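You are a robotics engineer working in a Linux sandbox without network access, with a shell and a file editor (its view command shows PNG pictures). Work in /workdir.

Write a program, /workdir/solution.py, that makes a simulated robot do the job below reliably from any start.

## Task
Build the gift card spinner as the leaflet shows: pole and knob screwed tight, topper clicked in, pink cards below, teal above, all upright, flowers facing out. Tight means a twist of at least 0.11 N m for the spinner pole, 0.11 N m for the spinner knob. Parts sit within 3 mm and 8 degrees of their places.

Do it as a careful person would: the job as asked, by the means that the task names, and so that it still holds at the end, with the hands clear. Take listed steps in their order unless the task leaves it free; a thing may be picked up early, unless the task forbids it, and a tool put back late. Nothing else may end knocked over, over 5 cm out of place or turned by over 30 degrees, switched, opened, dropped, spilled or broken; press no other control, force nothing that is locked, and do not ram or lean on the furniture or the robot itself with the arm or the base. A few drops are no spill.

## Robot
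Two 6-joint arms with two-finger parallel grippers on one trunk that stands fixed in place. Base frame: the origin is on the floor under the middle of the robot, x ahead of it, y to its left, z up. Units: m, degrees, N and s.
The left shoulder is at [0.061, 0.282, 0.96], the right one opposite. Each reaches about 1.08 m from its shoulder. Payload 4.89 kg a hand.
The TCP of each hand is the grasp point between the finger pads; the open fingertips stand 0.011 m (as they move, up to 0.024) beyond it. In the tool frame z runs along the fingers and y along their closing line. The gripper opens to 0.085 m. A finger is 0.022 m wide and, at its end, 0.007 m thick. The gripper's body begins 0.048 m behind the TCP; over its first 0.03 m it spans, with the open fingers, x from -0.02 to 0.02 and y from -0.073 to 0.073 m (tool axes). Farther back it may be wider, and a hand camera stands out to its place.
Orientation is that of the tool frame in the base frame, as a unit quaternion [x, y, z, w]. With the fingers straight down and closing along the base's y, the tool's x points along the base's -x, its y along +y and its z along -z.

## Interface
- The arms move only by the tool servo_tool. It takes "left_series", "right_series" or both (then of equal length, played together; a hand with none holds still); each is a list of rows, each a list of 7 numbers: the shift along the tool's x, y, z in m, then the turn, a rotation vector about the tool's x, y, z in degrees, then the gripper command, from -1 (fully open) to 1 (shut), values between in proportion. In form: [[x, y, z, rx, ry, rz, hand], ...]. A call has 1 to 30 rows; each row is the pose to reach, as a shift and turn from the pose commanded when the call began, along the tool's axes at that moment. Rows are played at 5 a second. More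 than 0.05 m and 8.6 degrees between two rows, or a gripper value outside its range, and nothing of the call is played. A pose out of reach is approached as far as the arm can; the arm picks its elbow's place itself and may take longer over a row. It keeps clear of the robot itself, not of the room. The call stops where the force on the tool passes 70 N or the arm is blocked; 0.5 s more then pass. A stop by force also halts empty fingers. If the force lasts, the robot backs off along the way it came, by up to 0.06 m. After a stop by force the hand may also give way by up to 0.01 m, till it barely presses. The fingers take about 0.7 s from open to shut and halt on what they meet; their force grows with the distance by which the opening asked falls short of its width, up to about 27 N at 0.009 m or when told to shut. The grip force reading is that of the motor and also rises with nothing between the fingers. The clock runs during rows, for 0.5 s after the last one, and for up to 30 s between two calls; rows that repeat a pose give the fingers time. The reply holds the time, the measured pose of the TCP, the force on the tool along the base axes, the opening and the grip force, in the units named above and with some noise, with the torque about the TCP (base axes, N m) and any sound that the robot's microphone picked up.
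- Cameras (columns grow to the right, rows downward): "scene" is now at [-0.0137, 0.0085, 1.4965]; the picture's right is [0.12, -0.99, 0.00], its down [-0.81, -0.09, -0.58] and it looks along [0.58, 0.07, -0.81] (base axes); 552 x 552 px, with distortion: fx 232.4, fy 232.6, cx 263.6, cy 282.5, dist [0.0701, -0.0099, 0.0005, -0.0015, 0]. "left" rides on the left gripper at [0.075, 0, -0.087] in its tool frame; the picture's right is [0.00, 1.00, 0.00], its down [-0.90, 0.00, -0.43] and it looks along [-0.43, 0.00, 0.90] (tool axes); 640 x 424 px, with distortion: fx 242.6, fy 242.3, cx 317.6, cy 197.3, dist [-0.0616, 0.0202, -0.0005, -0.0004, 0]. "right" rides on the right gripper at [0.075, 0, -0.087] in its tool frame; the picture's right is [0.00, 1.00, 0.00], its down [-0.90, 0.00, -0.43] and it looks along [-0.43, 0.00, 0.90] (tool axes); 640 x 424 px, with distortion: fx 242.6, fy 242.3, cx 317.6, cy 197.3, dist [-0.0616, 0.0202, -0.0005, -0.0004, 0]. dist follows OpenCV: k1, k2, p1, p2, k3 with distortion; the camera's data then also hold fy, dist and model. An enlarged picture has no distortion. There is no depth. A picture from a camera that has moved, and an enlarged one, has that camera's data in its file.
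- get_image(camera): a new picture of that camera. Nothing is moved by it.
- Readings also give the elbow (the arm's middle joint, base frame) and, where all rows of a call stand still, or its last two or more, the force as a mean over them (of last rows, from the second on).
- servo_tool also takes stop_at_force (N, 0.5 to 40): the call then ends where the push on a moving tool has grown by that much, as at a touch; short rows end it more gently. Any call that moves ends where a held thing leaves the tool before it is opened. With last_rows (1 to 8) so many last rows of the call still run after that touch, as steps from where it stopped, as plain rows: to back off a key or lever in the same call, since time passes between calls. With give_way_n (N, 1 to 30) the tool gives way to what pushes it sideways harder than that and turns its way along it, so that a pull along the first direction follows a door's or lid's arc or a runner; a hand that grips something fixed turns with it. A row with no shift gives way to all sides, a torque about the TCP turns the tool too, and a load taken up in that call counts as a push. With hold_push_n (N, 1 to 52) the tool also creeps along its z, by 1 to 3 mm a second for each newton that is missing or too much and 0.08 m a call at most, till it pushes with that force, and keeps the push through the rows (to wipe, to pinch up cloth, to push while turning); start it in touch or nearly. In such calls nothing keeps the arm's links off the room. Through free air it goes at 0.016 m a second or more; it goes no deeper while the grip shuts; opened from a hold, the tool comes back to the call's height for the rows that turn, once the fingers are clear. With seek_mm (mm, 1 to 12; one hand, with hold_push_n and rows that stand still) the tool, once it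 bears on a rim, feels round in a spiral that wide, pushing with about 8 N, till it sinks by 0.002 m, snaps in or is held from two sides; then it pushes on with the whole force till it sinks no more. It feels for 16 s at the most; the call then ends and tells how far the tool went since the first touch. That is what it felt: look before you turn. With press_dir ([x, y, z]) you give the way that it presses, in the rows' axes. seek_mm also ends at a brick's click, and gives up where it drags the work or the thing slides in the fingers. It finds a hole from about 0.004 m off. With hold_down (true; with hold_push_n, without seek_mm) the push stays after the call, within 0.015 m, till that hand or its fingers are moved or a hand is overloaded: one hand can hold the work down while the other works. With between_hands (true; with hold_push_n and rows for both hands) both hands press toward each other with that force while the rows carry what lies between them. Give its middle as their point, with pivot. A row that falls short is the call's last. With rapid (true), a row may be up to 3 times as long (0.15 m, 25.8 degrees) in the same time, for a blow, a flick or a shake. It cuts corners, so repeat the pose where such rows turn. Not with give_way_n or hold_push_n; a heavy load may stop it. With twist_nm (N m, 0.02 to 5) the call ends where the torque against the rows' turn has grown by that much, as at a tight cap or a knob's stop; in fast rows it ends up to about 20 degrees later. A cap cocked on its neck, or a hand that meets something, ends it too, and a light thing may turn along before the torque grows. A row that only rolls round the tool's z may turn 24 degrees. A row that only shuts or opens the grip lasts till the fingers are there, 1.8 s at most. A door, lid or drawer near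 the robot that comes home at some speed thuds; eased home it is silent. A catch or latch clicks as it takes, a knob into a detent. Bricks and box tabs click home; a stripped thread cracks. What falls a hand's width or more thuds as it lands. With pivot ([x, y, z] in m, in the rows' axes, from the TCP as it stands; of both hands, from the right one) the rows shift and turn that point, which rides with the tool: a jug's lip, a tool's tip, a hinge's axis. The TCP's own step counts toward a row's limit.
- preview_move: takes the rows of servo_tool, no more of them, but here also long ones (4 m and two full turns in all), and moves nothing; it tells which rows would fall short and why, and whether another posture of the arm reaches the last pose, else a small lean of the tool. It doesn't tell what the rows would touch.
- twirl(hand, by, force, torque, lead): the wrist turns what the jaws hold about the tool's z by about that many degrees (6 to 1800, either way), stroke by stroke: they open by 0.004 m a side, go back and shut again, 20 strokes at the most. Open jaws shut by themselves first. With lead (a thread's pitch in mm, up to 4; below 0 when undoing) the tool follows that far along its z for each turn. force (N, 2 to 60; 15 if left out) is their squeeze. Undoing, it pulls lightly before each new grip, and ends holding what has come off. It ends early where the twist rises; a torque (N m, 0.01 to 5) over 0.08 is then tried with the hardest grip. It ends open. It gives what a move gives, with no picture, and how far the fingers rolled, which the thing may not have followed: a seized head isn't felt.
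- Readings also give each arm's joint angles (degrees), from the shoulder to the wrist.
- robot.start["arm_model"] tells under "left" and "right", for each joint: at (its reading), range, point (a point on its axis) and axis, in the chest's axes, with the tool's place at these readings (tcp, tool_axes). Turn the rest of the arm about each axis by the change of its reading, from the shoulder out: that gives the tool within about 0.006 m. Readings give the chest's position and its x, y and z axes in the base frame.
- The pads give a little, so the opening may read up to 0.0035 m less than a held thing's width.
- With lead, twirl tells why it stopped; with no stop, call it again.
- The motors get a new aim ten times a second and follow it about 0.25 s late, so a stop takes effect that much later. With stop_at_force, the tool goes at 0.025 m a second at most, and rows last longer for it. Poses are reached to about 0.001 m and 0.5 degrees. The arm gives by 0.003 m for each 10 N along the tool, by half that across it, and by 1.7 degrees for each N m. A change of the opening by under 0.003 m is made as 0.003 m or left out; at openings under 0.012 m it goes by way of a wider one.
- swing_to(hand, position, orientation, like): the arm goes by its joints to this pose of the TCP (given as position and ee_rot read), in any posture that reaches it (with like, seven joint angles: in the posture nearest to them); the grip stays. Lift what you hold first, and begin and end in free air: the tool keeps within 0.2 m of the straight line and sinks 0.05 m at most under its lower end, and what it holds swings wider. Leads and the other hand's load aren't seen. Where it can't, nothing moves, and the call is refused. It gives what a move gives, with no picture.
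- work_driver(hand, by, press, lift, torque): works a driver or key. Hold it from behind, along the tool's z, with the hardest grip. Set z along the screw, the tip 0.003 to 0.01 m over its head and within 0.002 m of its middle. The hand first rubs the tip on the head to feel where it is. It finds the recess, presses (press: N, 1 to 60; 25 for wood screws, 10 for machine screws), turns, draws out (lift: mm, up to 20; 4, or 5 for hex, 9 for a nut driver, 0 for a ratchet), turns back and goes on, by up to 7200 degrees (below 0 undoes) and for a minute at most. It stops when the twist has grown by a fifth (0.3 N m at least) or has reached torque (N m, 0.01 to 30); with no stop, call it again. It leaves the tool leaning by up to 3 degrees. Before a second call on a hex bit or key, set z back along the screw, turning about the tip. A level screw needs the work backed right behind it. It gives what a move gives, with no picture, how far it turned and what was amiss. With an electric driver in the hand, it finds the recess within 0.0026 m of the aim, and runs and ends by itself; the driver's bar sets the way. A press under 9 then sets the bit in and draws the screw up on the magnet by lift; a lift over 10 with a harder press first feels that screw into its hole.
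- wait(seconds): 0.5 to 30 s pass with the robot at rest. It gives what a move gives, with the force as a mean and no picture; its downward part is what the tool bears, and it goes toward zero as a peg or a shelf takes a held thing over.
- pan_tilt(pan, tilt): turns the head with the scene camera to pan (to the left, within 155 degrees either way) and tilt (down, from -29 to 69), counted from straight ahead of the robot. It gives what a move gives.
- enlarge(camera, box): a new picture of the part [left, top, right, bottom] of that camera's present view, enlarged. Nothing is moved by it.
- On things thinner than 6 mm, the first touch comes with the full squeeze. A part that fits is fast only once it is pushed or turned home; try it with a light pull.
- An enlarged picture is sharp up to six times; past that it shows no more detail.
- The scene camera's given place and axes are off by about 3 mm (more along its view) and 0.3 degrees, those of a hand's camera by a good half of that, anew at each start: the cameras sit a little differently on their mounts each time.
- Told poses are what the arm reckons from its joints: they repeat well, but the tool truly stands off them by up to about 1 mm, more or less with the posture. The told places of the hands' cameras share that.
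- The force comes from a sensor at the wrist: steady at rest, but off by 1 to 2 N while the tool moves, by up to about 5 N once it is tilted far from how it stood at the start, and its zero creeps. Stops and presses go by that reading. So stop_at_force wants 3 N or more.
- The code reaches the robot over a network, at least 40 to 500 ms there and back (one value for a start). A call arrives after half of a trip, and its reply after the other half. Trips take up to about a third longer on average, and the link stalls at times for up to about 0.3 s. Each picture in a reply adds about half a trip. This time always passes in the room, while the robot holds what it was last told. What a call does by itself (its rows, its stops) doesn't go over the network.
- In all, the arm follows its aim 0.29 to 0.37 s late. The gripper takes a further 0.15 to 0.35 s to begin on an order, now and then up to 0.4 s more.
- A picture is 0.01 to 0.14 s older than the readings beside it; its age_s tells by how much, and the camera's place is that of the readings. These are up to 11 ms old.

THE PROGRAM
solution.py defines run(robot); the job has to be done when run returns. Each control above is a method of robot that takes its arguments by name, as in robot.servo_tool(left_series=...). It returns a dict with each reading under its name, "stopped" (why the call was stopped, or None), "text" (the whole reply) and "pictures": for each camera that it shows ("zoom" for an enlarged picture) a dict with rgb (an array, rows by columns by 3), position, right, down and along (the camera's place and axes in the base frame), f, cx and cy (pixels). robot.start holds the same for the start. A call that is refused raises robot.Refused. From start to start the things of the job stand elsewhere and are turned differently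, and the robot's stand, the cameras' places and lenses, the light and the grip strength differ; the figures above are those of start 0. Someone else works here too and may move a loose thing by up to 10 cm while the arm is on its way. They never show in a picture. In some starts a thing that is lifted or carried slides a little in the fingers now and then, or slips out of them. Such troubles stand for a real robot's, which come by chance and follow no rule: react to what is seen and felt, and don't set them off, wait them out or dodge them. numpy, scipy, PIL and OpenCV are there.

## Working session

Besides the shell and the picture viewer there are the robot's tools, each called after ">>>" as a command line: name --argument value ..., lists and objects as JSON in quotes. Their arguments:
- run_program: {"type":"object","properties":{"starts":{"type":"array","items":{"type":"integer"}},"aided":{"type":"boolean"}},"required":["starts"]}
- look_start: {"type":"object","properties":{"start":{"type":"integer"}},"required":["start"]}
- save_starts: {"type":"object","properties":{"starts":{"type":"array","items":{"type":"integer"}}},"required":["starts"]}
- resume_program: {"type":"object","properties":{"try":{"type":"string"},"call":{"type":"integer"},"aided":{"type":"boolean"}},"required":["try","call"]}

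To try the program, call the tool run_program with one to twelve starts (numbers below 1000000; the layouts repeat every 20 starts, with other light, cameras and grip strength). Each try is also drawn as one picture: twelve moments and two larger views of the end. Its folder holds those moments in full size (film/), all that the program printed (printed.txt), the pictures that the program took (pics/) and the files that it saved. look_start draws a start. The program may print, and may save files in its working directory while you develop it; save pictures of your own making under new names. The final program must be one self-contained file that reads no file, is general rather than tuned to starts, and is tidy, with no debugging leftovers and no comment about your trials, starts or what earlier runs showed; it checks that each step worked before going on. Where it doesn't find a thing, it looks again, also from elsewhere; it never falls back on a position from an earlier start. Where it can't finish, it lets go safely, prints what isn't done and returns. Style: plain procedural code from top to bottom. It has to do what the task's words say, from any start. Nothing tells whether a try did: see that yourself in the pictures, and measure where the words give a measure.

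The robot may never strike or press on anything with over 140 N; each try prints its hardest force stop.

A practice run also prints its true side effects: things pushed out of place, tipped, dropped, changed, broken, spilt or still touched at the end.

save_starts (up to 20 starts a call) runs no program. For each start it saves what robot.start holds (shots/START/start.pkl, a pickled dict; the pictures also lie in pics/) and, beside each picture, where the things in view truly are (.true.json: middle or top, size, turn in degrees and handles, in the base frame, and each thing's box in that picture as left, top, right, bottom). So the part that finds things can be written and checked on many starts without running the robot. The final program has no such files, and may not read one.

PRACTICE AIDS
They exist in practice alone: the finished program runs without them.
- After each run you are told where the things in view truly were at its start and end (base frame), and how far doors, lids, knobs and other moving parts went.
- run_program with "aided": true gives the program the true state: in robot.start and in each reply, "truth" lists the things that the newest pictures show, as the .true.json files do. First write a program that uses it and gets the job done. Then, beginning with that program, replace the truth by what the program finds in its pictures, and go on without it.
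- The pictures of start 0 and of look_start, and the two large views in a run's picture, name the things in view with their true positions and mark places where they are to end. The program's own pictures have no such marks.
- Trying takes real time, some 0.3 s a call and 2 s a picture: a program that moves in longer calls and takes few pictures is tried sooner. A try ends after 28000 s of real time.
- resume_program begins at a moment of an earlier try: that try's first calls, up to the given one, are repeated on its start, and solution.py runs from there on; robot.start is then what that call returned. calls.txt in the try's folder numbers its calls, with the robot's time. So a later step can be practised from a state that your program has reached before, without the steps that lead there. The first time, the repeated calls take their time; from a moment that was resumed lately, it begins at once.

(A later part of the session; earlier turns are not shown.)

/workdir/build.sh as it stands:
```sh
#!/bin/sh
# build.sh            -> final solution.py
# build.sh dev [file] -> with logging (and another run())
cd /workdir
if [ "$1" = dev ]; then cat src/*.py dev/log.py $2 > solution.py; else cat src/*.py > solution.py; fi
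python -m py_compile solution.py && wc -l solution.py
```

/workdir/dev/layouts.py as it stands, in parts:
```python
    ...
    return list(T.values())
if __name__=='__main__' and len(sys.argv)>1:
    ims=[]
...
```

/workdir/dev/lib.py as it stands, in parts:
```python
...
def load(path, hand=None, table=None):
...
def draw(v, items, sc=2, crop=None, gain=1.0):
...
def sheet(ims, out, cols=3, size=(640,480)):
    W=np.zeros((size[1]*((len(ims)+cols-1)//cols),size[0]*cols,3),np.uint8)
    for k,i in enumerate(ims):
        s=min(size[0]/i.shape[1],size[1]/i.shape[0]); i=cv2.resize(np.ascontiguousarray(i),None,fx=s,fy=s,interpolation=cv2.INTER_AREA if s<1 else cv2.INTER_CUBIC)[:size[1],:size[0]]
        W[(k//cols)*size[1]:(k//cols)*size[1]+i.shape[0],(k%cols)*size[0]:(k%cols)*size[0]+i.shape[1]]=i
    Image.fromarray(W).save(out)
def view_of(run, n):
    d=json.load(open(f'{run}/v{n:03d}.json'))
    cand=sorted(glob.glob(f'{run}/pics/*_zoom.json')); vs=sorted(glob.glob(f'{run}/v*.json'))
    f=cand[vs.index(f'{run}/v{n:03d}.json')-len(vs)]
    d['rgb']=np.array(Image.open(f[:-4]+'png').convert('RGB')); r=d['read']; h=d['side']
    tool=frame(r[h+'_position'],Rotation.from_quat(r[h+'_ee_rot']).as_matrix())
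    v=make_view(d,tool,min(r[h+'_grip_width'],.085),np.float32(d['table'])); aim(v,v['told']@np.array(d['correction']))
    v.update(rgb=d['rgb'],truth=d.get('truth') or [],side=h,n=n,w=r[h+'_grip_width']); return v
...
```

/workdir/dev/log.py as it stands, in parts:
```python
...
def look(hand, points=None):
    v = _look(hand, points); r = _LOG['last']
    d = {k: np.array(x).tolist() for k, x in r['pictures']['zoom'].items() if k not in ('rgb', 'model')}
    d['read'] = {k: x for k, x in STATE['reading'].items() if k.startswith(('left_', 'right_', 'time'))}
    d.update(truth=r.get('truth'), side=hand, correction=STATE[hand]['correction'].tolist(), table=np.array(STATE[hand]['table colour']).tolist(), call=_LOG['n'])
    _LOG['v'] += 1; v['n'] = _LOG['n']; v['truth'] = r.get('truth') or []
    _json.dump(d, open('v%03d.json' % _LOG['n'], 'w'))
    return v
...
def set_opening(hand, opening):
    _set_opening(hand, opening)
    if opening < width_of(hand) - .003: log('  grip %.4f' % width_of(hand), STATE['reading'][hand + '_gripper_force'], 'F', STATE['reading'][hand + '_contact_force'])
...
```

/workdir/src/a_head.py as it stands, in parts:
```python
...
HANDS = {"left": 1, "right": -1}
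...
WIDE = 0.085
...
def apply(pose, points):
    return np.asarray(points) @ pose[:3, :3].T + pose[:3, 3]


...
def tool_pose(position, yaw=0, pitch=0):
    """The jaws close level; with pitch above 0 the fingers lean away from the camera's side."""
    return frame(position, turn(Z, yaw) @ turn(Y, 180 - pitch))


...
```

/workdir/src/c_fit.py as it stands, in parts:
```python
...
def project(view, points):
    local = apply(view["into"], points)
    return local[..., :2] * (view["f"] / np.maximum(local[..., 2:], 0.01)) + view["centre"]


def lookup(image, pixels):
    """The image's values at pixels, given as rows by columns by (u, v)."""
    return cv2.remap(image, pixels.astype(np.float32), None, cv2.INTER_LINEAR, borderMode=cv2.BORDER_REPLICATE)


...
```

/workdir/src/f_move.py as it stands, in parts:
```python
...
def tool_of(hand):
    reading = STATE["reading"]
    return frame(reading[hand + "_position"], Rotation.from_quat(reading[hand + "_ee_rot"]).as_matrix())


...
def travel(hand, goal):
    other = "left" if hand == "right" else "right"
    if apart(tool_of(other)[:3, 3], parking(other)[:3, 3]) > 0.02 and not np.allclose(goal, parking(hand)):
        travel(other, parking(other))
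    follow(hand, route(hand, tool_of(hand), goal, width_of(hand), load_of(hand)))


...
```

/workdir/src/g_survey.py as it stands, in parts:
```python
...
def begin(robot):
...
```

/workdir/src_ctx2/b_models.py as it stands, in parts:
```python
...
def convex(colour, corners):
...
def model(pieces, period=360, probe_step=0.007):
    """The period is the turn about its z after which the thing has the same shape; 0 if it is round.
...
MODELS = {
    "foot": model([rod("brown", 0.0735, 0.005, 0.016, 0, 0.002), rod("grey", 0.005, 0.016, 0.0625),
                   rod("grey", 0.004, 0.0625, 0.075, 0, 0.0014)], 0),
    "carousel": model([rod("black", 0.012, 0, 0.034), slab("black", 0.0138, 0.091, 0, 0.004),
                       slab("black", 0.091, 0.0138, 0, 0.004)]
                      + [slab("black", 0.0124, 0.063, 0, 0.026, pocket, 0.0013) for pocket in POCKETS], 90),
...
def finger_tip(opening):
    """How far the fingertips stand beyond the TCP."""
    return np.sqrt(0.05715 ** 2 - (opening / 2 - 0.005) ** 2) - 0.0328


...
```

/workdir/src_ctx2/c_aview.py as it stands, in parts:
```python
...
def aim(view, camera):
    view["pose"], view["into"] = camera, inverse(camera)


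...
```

View /workdir/m.png

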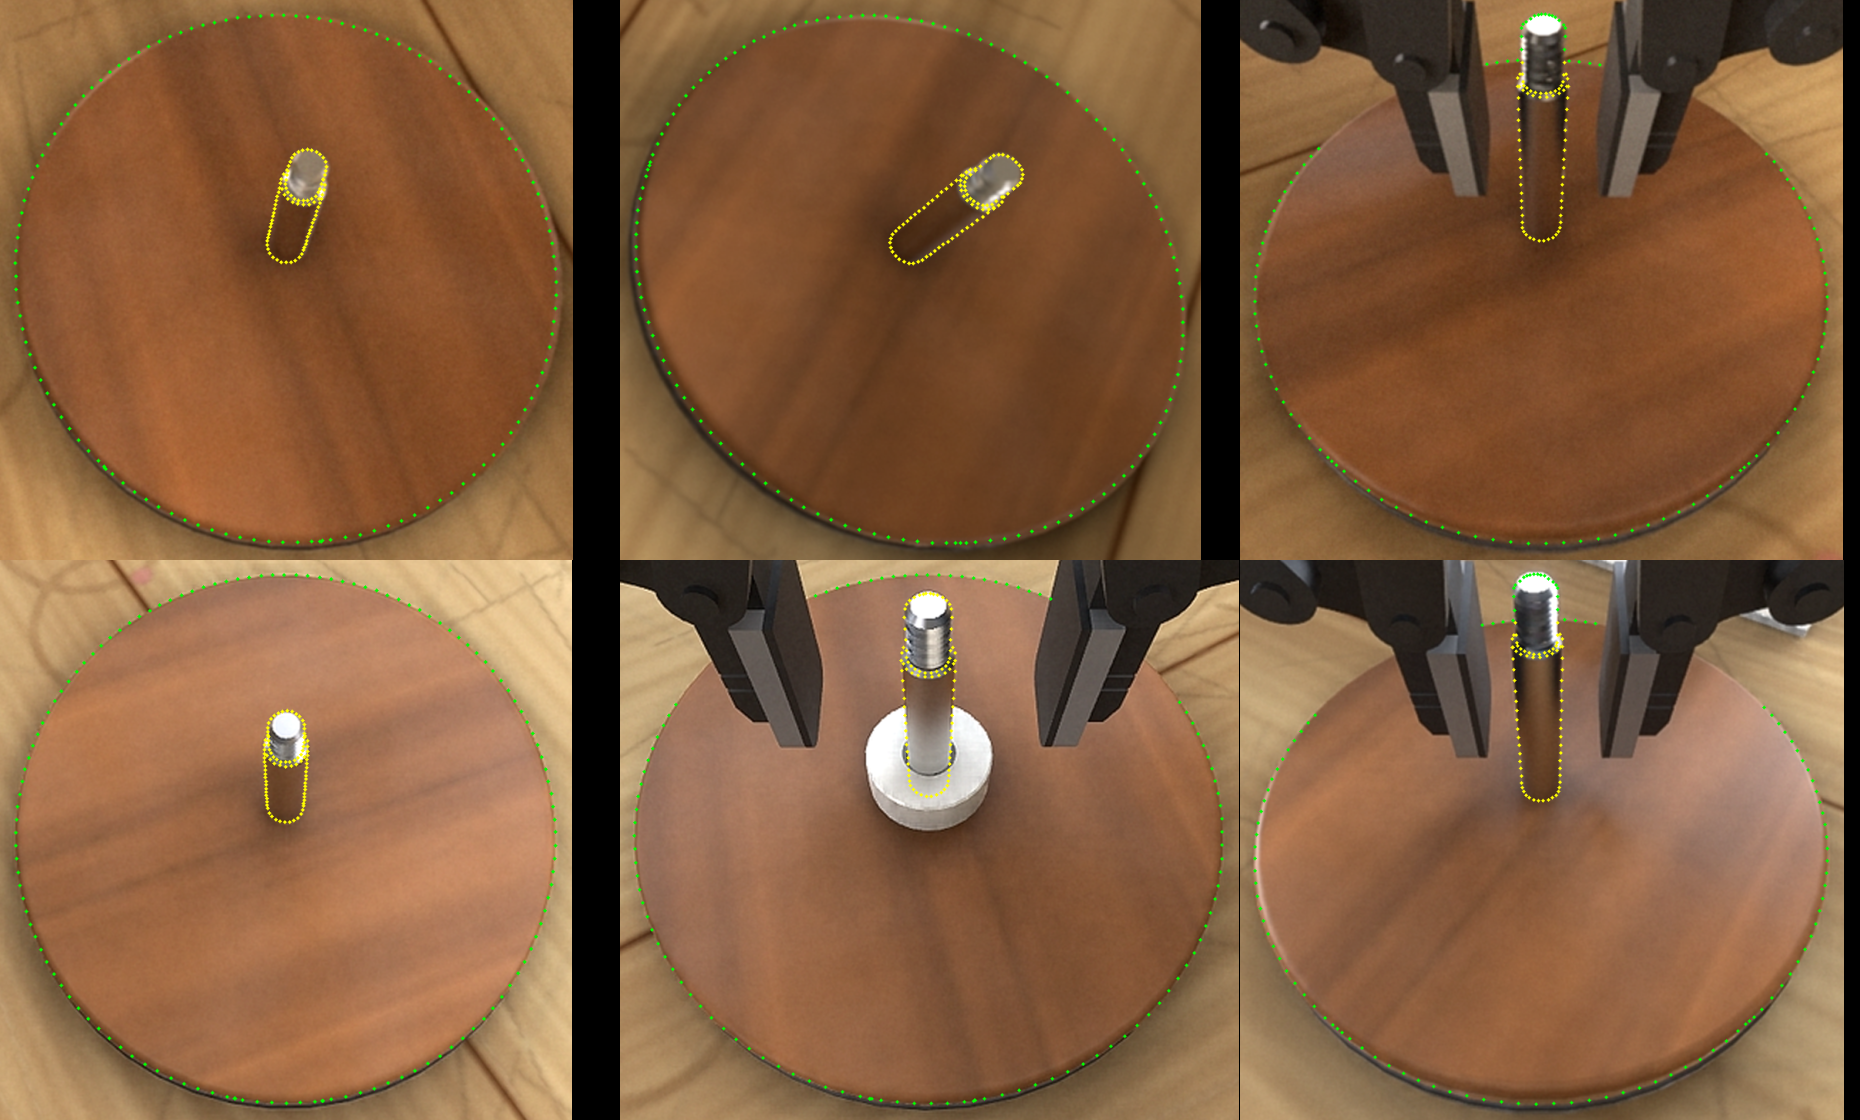

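```bash
cd /workdir
cat > dev/x3.py <<'E'

def run(robot):
    begin(robot)
    for hand in HANDS:
        pts = np.array([(x, y, z) for x in (-.011, .011) for y in (-.05, .05) for z in (-.028, .012)])
        look(hand, apply(tool_of(hand), pts))
        set_opening(hand, .04); set_opening(hand, WIDE)
        travel(hand, tool_pose([.6, .2 * HANDS[hand], 1.08], 0, 0))
        look(hand, apply(tool_of(hand), pts))
E
./build.sh dev dev/x3.py
```

```text
1445 solution.py
```

>>> run_program --starts '[0,3,7,8,10,12]' --aided true

```text
start 0: the program ran to its end; ended at 22 s after 12 calls; force stops 0; side effects: none; picture: runs/013_start0/film.png
truly, at the start (base frame, m): spinner foot middle [0.876, 0.076, 0.777], turned -104.0 degrees; bearing ring middle [0.597, 0.159, 0.746], turned -2.0 degrees; card carousel middle [0.733, 0.273, 0.757], turned -75.0 degrees; gift card pack middle [0.652, 0.414, 0.786], turned -88.0 degrees; gift card pack middle [0.744, 0.418, 0.786], turned -88.0 degrees; gift card pack middle [0.745, -0.321, 0.786], turned -70.0 degrees; gift card pack middle [0.789, -0.305, 0.786], turned -70.0 degrees; card carousel middle [0.726, -0.115, 0.757], turned 60.0 degrees; gift card pack middle [0.698, 0.416, 0.786], turned -88.0 degrees; gift card pack middle [0.79, 0.42, 0.786], turned -88.0 degrees; gift card pack middle [0.702, -0.337, 0.786], turned -70.0 degrees; gift card pack middle [0.832, -0.289, 0.786], turned -70.0 degrees; spinner pole middle [0.844, -0.097, 0.803], turned -129.0 degrees; spinner knob middle [0.714, 0.157, 0.754], turned -74.0 degrees; price topper middle [0.974, -0.074, 0.746], turned 99.0 degrees; slotted card holder middle [0.767, -0.313, 0.752], turned -70.0 degrees
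truly, at the end (base frame, m): spinner foot middle [0.876, 0.076, 0.777], turned -104.0 degrees; bearing ring middle [0.597, 0.159, 0.746], turned -2.0 degrees; card carousel middle [0.733, 0.273, 0.757], turned -75.0 degrees; gift card pack middle [0.652, 0.414, 0.786], turned -88.0 degrees; gift card pack middle [0.744, 0.418, 0.786], turned -88.0 degrees; gift card pack middle [0.745, -0.321, 0.786], turned -70.0 degrees; gift card pack middle [0.789, -0.305, 0.786], turned -70.0 degrees; card carousel middle [0.726, -0.115, 0.757], turned 60.0 degrees; gift card pack middle [0.698, 0.416, 0.786], turned -88.0 degrees; gift card pack middle [0.79, 0.42, 0.786], turned -88.0 degrees; gift card pack middle [0.702, -0.337, 0.786], turned -70.0 degrees; gift card pack middle [0.832, -0.289, 0.786], turned -70.0 degrees; spinner pole middle [0.844, -0.097, 0.803], turned -129.0 degrees; spinner knob middle [0.714, 0.157, 0.754], turned -74.0 degrees; price topper middle [0.974, -0.074, 0.746], turned 99.0 degrees; slotted card holder middle [0.767, -0.313, 0.752], turned -70.0 degrees

start 3: the program ran to its end; ended at 20 s after 12 calls; force stops 0; side effects: none; picture: runs/013_start3/film.png
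truly, at the start (base frame, m): spinner foot middle [0.873, -0.063, 0.777], turned -3.0 degrees; bearing ring middle [0.954, 0.201, 0.746], turned -4.0 degrees; card carousel middle [0.757, 0.14, 0.757], turned 113.0 degrees; gift card pack middle [0.725, 0.343, 0.786], turned -80.0 degrees; gift card pack middle [0.816, 0.359, 0.786], turned -80.0 degrees; gift card pack middle [0.755, -0.357, 0.786], turned -107.0 degrees; gift card pack middle [0.799, -0.371, 0.786], turned -107.0 degrees; card carousel middle [0.669, -0.053, 0.757], turned 146.0 degrees; gift card pack middle [0.771, 0.351, 0.786], turned -80.0 degrees; gift card pack middle [0.861, 0.367, 0.786], turned -80.0 degrees; gift card pack middle [0.711, -0.343, 0.786], turned -107.0 degrees; gift card pack middle [0.843, -0.384, 0.786], turned -107.0 degrees; spinner pole middle [0.766, -0.204, 0.803], turned -97.0 degrees; spinner knob middle [0.612, 0.363, 0.754], turned 25.0 degrees; price topper middle [0.615, -0.312, 0.746], turned 161.0 degrees; slotted card holder middle [0.793, 0.355, 0.752], turned -80.0 degrees
truly, at the end (base frame, m): spinner foot middle [0.873, -0.063, 0.777], turned -3.0 degrees; bearing ring middle [0.954, 0.201, 0.746], turned -4.0 degrees; card carousel middle [0.757, 0.14, 0.757], turned 113.0 degrees; gift card pack middle [0.725, 0.343, 0.786], turned -80.0 degrees; gift card pack middle [0.816, 0.359, 0.786], turned -80.0 degrees; gift card pack middle [0.755, -0.357, 0.786], turned -107.0 degrees; gift card pack middle [0.799, -0.371, 0.786], turned -107.0 degrees; card carousel middle [0.669, -0.053, 0.757], turned 146.0 degrees; gift card pack middle [0.771, 0.351, 0.786], turned -80.0 degrees; gift card pack middle [0.861, 0.367, 0.786], turned -80.0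 degrees; gift card pack middle [0.711, -0.343, 0.786], turned -107.0 degrees; gift card pack middle [0.843, -0.384, 0.786], turned -107.0 degrees; spinner pole middle [0.766, -0.204, 0.803], turned -97.0 degrees; spinner knob middle [0.612, 0.363, 0.754], turned 25.0 degrees; price topper middle [0.615, -0.312, 0.746], turned 161.0 degrees; slotted card holder middle [0.777, -0.364, 0.752], turned -107.0 degrees

start 7: the program ran to its end; ended at 19 s after 12 calls; force stops 0; side effects: none; picture: runs/013_start7/film.png
truly, at the start (base frame, m): spinner foot middle [0.685, -0.021, 0.777], turned -16.0 degrees; bearing ring middle [0.958, 0.168, 0.746], turned 115.0 degrees; card carousel middle [0.855, 0.154, 0.757], turned -86.0 degrees; gift card pack middle [0.576, 0.308, 0.786], turned -67.0 degrees; gift card pack middle [0.661, 0.345, 0.786], turned -67.0 degrees; gift card pack middle [0.628, -0.381, 0.786], turned -103.0 degrees; gift card pack middle [0.672, -0.391, 0.786], turned -103.0 degrees; card carousel middle [0.618, -0.202, 0.757], turned -82.0 degrees; gift card pack middle [0.619, 0.327, 0.786], turned -67.0 degrees; gift card pack middle [0.703, 0.363, 0.786], turned -67.0 degrees; gift card pack middle [0.583, -0.37, 0.786], turned -103.0 degrees; gift card pack middle [0.717, -0.402, 0.786], turned -103.0 degrees; spinner pole middle [0.719, -0.232, 0.803], turned -62.0 degrees; spinner knob middle [0.552, 0.005, 0.754], turned 46.0 degrees; price topper middle [0.805, -0.346, 0.746], turned 129.0 degrees; slotted card holder middle [0.64, 0.336, 0.752], turned -67.0 degrees
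truly, at the end (base frame, m): spinner foot middle [0.685, -0.021, 0.777], turned -16.0 degrees; bearing ring middle [0.958, 0.168, 0.746], turned 115.0 degrees; card carousel middle [0.855, 0.154, 0.757], turned -86.0 degrees; gift card pack middle [0.576, 0.308, 0.786], turned -67.0 degrees; gift card pack middle [0.661, 0.345, 0.786], turned -67.0 degrees; gift card pack middle [0.628, -0.381, 0.786], turned -103.0 degrees; gift card pack middle [0.672, -0.391, 0.786], turned -103.0 degrees; card carousel middle [0.618, -0.202, 0.757], turned -82.0 degrees; gift card pack middle [0.619, 0.327, 0.786], turned -67.0 degrees; gift card pack middle [0.703, 0.363, 0.786], turned -67.0 degrees; gift card pack middle [0.583, -0.37, 0.786], turned -103.0 degrees; gift card pack middle [0.717, -0.402, 0.786], turned -103.0 degrees; spinner pole middle [0.719, -0.232, 0.803], turned -62.0 degrees; spinner knob middle [0.552, 0.005, 0.754], turned 46.0 degrees; price topper middle [0.805, -0.346, 0.746], turned 129.0 degrees; slotted card holder middle [0.65, -0.386, 0.752], turned -103.0 degrees

start 8: the program ran to its end; ended at 21 s after 12 calls; force stops 0; side effects: none; picture: runs/013_start8/film.png
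truly, at the start (base frame, m): spinner foot middle [0.715, 0.02, 0.777], turned -69.0 degrees; bearing ring middle [0.52, 0.047, 0.746], turned 127.0 degrees; card carousel middle [0.574, 0.217, 0.757], turned -176.0 degrees; gift card pack middle [0.567, 0.434, 0.786], turned -118.0 degrees; gift card pack middle [0.648, 0.39, 0.786], turned -118.0 degrees; gift card pack middle [0.684, -0.323, 0.786], turned -109.0 degrees; gift card pack middle [0.728, -0.337, 0.786], turned -109.0 degrees; card carousel middle [0.553, -0.173, 0.757], turned -22.0 degrees; gift card pack middle [0.607, 0.412, 0.786], turned -118.0 degrees; gift card pack middle [0.688, 0.368, 0.786], turned -118.0 degrees; gift card pack middle [0.641, -0.308, 0.786], turned -109.0 degrees; gift card pack middle [0.772, -0.352, 0.786], turned -109.0 degrees; spinner pole middle [0.787, -0.115, 0.803], turned -86.0 degrees; spinner knob middle [0.847, 0.153, 0.754], turned 15.0 degrees; price topper middle [0.52, -0.367, 0.746], turned 72.0 degrees; slotted card holder middle [0.628, 0.401, 0.752], turned -118.0 degrees
truly, at the end (base frame, m): spinner foot middle [0.715, 0.02, 0.777], turned -69.0 degrees; bearing ring middle [0.52, 0.047, 0.746], turned 127.0 degrees; card carousel middle [0.574, 0.217, 0.757], turned -176.0 degrees; gift card pack middle [0.567, 0.434, 0.786], turned -118.0 degrees; gift card pack middle [0.648, 0.39, 0.786], turned -118.0 degrees; gift card pack middle [0.684, -0.323, 0.786], turned -109.0 degrees; gift card pack middle [0.728, -0.337, 0.786], turned -109.0 degrees; card carousel middle [0.553, -0.173, 0.757], turned -22.0 degrees; gift card pack middle [0.607, 0.412, 0.786], turned -118.0 degrees; gift card pack middle [0.688, 0.368, 0.786], turned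 -118.0 degrees; gift card pack middle [0.641, -0.308, 0.786], turned -109.0 degrees; gift card pack middle [0.772, -0.352, 0.786], turned -109.0 degrees; spinner pole middle [0.787, -0.115, 0.803], turned -86.0 degrees; spinner knob middle [0.847, 0.153, 0.754], turned 15.0 degrees; price topper middle [0.52, -0.367, 0.746], turned 72.0 degrees; slotted card holder middle [0.706, -0.33, 0.752], turned -109.0 degrees

start 10: the program ran to its end; ended at 20 s after 12 calls; force stops 0; side effects: none; picture: runs/013_start10/film.png
truly, at the start (base frame, m): spinner foot middle [0.892, 0.086, 0.777], turned 86.0 degrees; bearing ring middle [0.997, 0.324, 0.746], turned -159.0 degrees; card carousel middle [0.718, 0.089, 0.757], turned 75.0 degrees; gift card pack middle [0.74, 0.303, 0.786], turned -101.0 degrees; gift card pack middle [0.831, 0.286, 0.786], turned -101.0 degrees; gift card pack middle [0.713, -0.391, 0.786], turned -112.0 degrees; gift card pack middle [0.755, -0.409, 0.786], turned -112.0 degrees; card carousel middle [0.768, -0.102, 0.757], turned 54.0 degrees; gift card pack middle [0.786, 0.295, 0.786], turned -101.0 degrees; gift card pack middle [0.876, 0.278, 0.786], turned -101.0 degrees; gift card pack middle [0.67, -0.374, 0.786], turned -112.0 degrees; gift card pack middle [0.798, -0.426, 0.786], turned -112.0 degrees; spinner pole middle [0.896, -0.088, 0.803], turned -111.0 degrees; spinner knob middle [0.671, 0.239, 0.754], turned -49.0 degrees; price topper middle [0.949, -0.169, 0.746], turned -159.0 degrees; slotted card holder middle [0.808, 0.291, 0.752], turned -101.0 degrees
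truly, at the end (base frame, m): spinner foot middle [0.892, 0.086, 0.777], turned 86.0 degrees; bearing ring middle [0.997, 0.324, 0.746], turned -159.0 degrees; card carousel middle [0.718, 0.089, 0.757], turned 75.0 degrees; gift card pack middle [0.74, 0.303, 0.786], turned -101.0 degrees; gift card pack middle [0.831, 0.286, 0.786], turned -101.0 degrees; gift card pack middle [0.713, -0.391, 0.786], turned -112.0 degrees; gift card pack middle [0.755, -0.409, 0.786], turned -112.0 degrees; card carousel middle [0.768, -0.102, 0.757], turned 54.0 degrees; gift card pack middle [0.786, 0.295, 0.786], turned -101.0 degrees; gift card pack middle [0.876, 0.278, 0.786], turned -101.0 degrees; gift card pack middle [0.67, -0.374, 0.786], turned -112.0 degrees; gift card pack middle [0.798, -0.426, 0.786], turned -112.0 degrees; spinner pole middle [0.896, -0.088, 0.803], turned -111.0 degrees; spinner knob middle [0.671, 0.239, 0.754], turned -49.0 degrees; price topper middle [0.949, -0.169, 0.746], turned -159.0 degrees; slotted card holder middle [0.734, -0.4, 0.752], turned -112.0 degrees

start 12: the program ran to its end; ended at 23 s after 12 calls; force stops 0; side effects: none; picture: runs/013_start12/film.png
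truly, at the start (base frame, m): spinner foot middle [0.69, -0.046, 0.777], turned 86.0 degrees; bearing ring middle [0.845, -0.012, 0.746], turned 36.0 degrees; card carousel middle [0.653, 0.13, 0.757], turned 172.0 degrees; gift card pack middle [0.784, 0.289, 0.786], turned -124.0 degrees; gift card pack middle [0.86, 0.237, 0.786], turned -124.0 degrees; gift card pack middle [0.682, -0.457, 0.786], turned -66.0 degrees; gift card pack middle [0.724, -0.438, 0.786], turned -66.0 degrees; card carousel middle [0.727, -0.276, 0.757], turned -82.0 degrees; gift card pack middle [0.822, 0.263, 0.786], turned -124.0 degrees; gift card pack middle [0.898, 0.211, 0.786], turned -124.0 degrees; gift card pack middle [0.64, -0.476, 0.786], turned -66.0 degrees; gift card pack middle [0.766, -0.419, 0.786], turned -66.0 degrees; spinner pole middle [0.941, -0.157, 0.803], turned -106.0 degrees; spinner knob middle [0.927, 0.033, 0.754], turned -128.0 degrees; price topper middle [0.868, -0.097, 0.746], turned 24.0 degrees; slotted card holder middle [0.841, 0.25, 0.752], turned -124.0 degrees
truly, at the end (base frame, m): spinner foot middle [0.69, -0.046, 0.777], turned 86.0 degrees; bearing ring middle [0.845, -0.012, 0.746], turned 36.0 degrees; card carousel middle [0.653, 0.13, 0.757], turned 172.0 degrees; gift card pack middle [0.784, 0.289, 0.786], turned -124.0 degrees; gift card pack middle [0.86, 0.237, 0.786], turned -124.0 degrees; gift card pack middle [0.682, -0.457, 0.786], turned -66.0 degrees; gift card pack middle [0.724, -0.438, 0.786], turned -66.0 degrees; card carousel middle [0.727, -0.276, 0.757], turned -82.0 degrees; gift card pack middle [0.822, 0.263, 0.786], turned -124.0 degrees; gift card pack middle [0.898, 0.211, 0.786], turned -124.0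 degrees; gift card pack middle [0.64, -0.476, 0.786], turned -66.0 degrees; gift card pack middle [0.766, -0.419, 0.786], turned -66.0 degrees; spinner pole middle [0.941, -0.157, 0.803], turned -106.0 degrees; spinner knob middle [0.927, 0.033, 0.754], turned -128.0 degrees; price topper middle [0.868, -0.097, 0.746], turned 24.0 degrees; slotted card holder middle [0.703, -0.447, 0.752], turned -66.0 degrees
```

```bash
cd /workdir && cat > dev/t12.py <<'E'
exec(open('/workdir/dev/lib.py').read())
inner,tip=.0425,finger_tip(.085)
MODELS['pads']=model([convex('black',[(x,s*y,z) for x in(-.011,.011) for y in (inner,inner+.0075) for z in (tip-.0375,tip)]) for s in (1,-1)])
ims=[]
for s,i in ((0,0),(10,1),(7,3),(12,2)):
    run=f'runs/013_start{s}'; ns=sorted(int(f[-8:-5]) for f in glob.glob(run+'/v*.json'))
    v=view_of(run,ns[i]); v['hand']=([],v['tool']); print(v['w'],v['rgb'].shape,v['f'])
    im=draw(v,[('pads',v['tool'])],3,None,1.6); w=im.shape[1]
    ims+= [np.hstack([im[:,int(.04*w):int(.28*w)],im[:,int(.72*w):int(.96*w)]])]
sheet(ims,'m.png',2,(900,650))
E
python dev/t12.py
```

```text
0.0853 (422, 640, 3) 416.2
0.0853 (422, 640, 3) 419.8
0.0852 (422, 640, 3) 417.5
0.0851 (422, 640, 3) 422.2
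```

View /workdir/m.png

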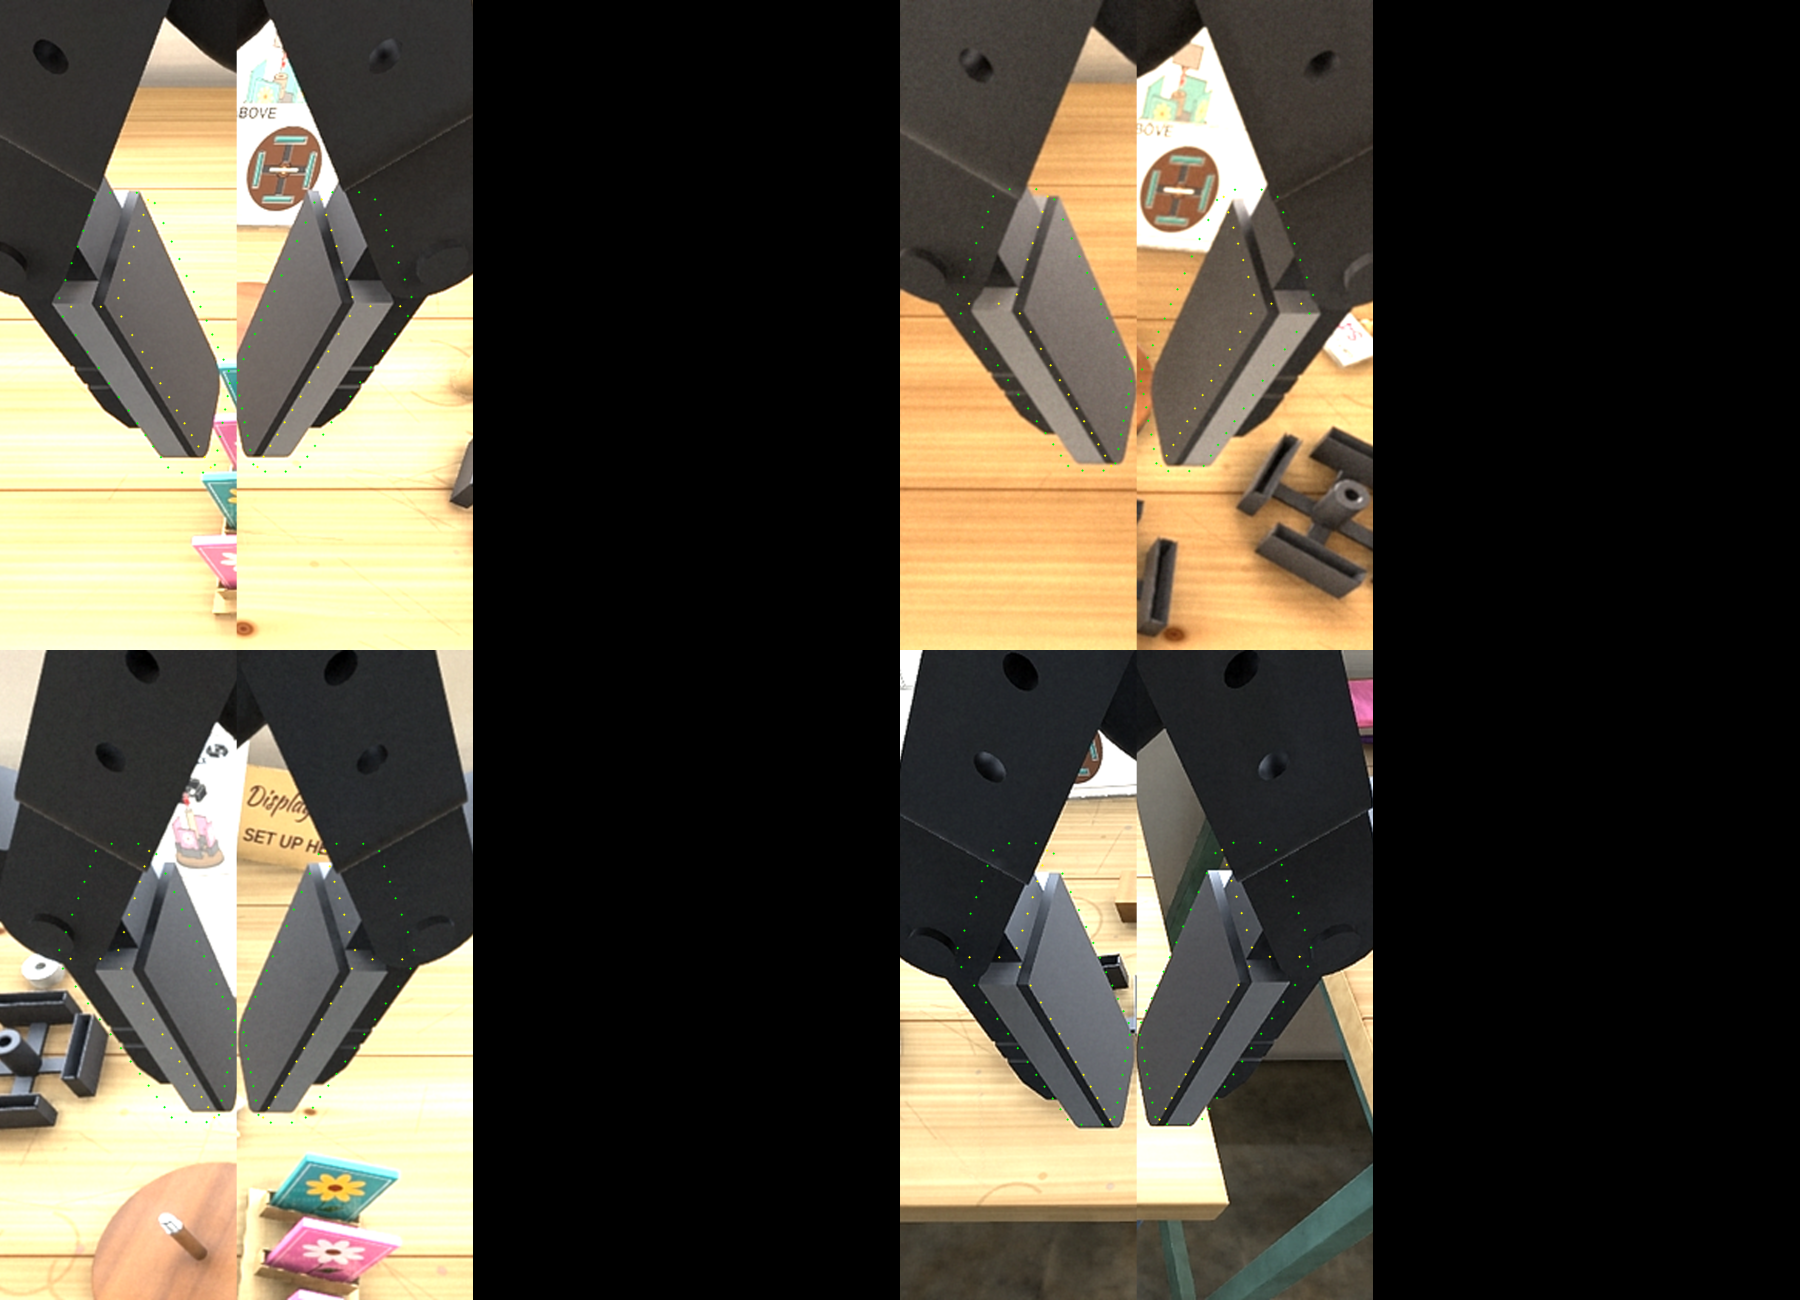

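```bash
cd /workdir && cat > dev/t12.py <<'E'
exec(open('/workdir/dev/lib.py').read())
def padviews(starts):
    out=[]
    for s in starts:
        run=f'runs/013_start{s}'; ns=sorted(int(f[-8:-5]) for f in glob.glob(run+'/v*.json'))
        cor={}
        for f in sorted(glob.glob(f'runs/012_start{s}/v*.json'))[:30]:
            d=json.load(open(f)); cor[d['side']]=np.array(d['correction'])
        for n in ns:
            v=view_of(run,n); v['hand']=([],v['tool']); v['cor']=cor[v['side']]; v['s']=s; out.append(v)
    return out
if __name__=='__main__':
    V=padviews((0,3,7,8,12)); A=[];B=[]
    for v in V:
        aim(v,v['told']@v['cor'])
        for s in (1,-1):
            zs=np.arange(-.034,.016,.00005); 
            P=np.array([[(.011,s*y,z) for y in np.arange(.038,.056,.00005)] for z in zs]); A.append(lookup(v['rgb'].astype(np.float32),project(v,apply(v['tool'],P))))
            P=np.array([[(x,s*.0425,z) for x in np.arange(-.016,.016,.00005)] for z in zs]); B.append(lookup(v['rgb'].astype(np.float32),project(v,apply(v['tool'],P))))
    import matplotlib; matplotlib.use('Agg'); import matplotlib.pyplot as plt
    f,a=plt.subplots(1,2,figsize=(13,12))
    a[0].imshow(np.clip(np.mean(A,0)/140,0,1),extent=(38,56,16,-34)); a[1].imshow(np.clip(np.mean(B,0)/140,0,1),extent=(-16,16,16,-34))
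    for x in a: x.minorticks_on(); x.grid(alpha=.3,color='r')
    plt.tight_layout(); plt.savefig('m.png',dpi=90)
E
python dev/t12.py
```

```text
Traceback (most recent call last):
  File "/workdir/dev/t12.py", line 20, in <module>
    import matplotlib; matplotlib.use('Agg'); import matplotlib.pyplot as plt
    ^^^^^^^^^^^^^^^^^
ModuleNotFoundError: No module named 'matplotlib'
```

View /workdir/m.png

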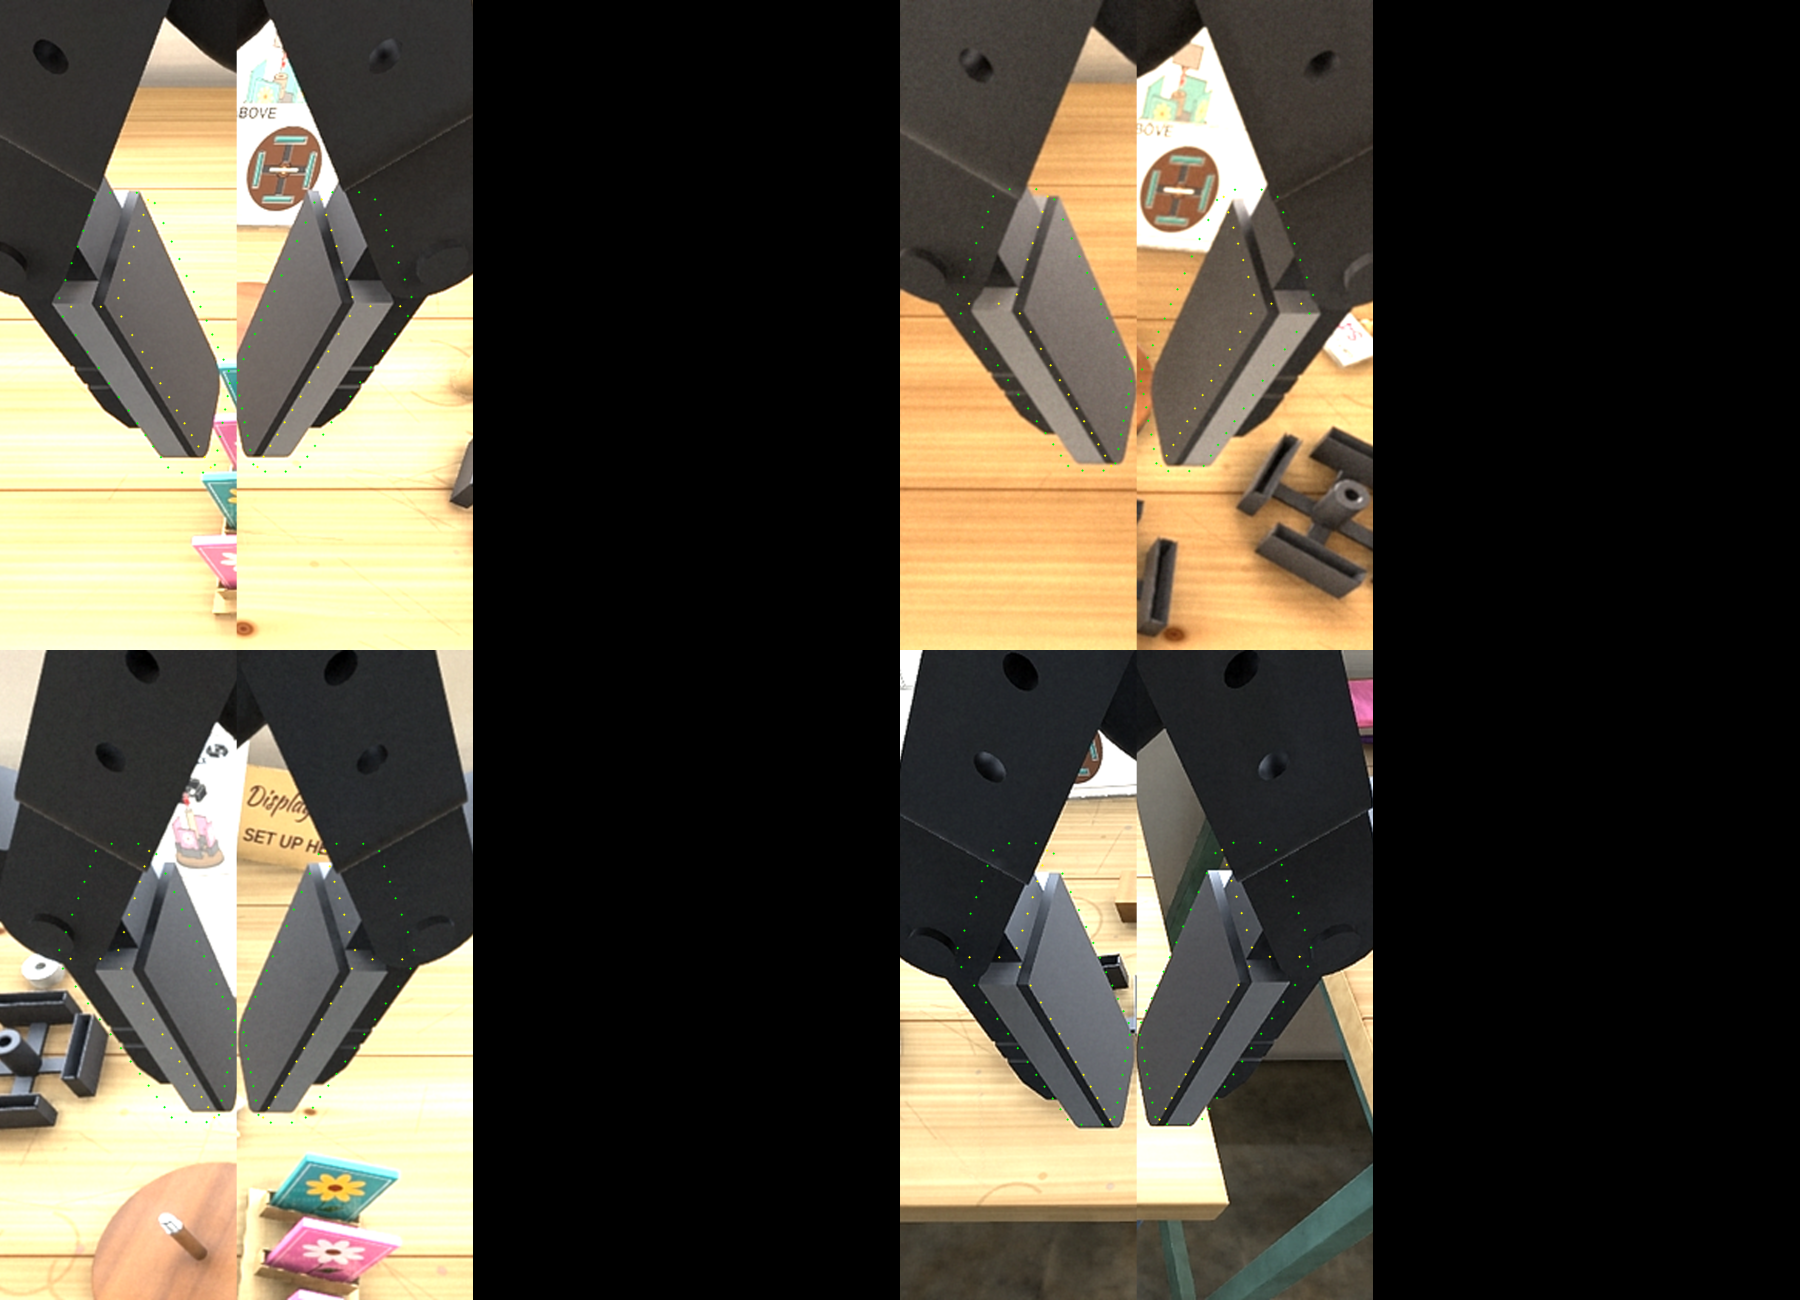

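```bash
cd /workdir && cat >> dev/lib.py <<'E'
def ruled(im, x0, y0, px, step=5):
    im=np.ascontiguousarray(np.clip(im,0,255).astype(np.uint8))
    for x in range(int(np.ceil(x0)),int(x0+im.shape[1]/px)+1):
        u=int((x-x0)*px); cv2.line(im,(u,0),(u,im.shape[0] if x%step==0 else 8),(255,0,0),1)
        if x%step==0: cv2.putText(im,str(x),(u+2,24),0,.5,(0,255,0),1)
    for y in range(int(np.ceil(y0)),int(y0+im.shape[0]/px)+1):
        u=int((y-y0)*px); cv2.line(im,(0,u),(im.shape[1] if y%step==0 else 8,u),(255,0,0),1)
        if y%step==0: cv2.putText(im,str(y),(10,u-2),0,.5,(0,255,0),1)
    return im
E
python - <<'E'
s=open('/workdir/dev/t12.py').read(); s=s[:s.index("    import matplotlib")]+"    Image.fromarray(np.hstack([ruled(np.mean(A,0)*1.8,38,-34,20),ruled(np.mean(B,0)*1.8,-16,-34,20)])).save('m.png')\n"
open('/workdir/dev/t12.py','w').write(s)
E
python dev/t12.py
```

```text
(no output)
```

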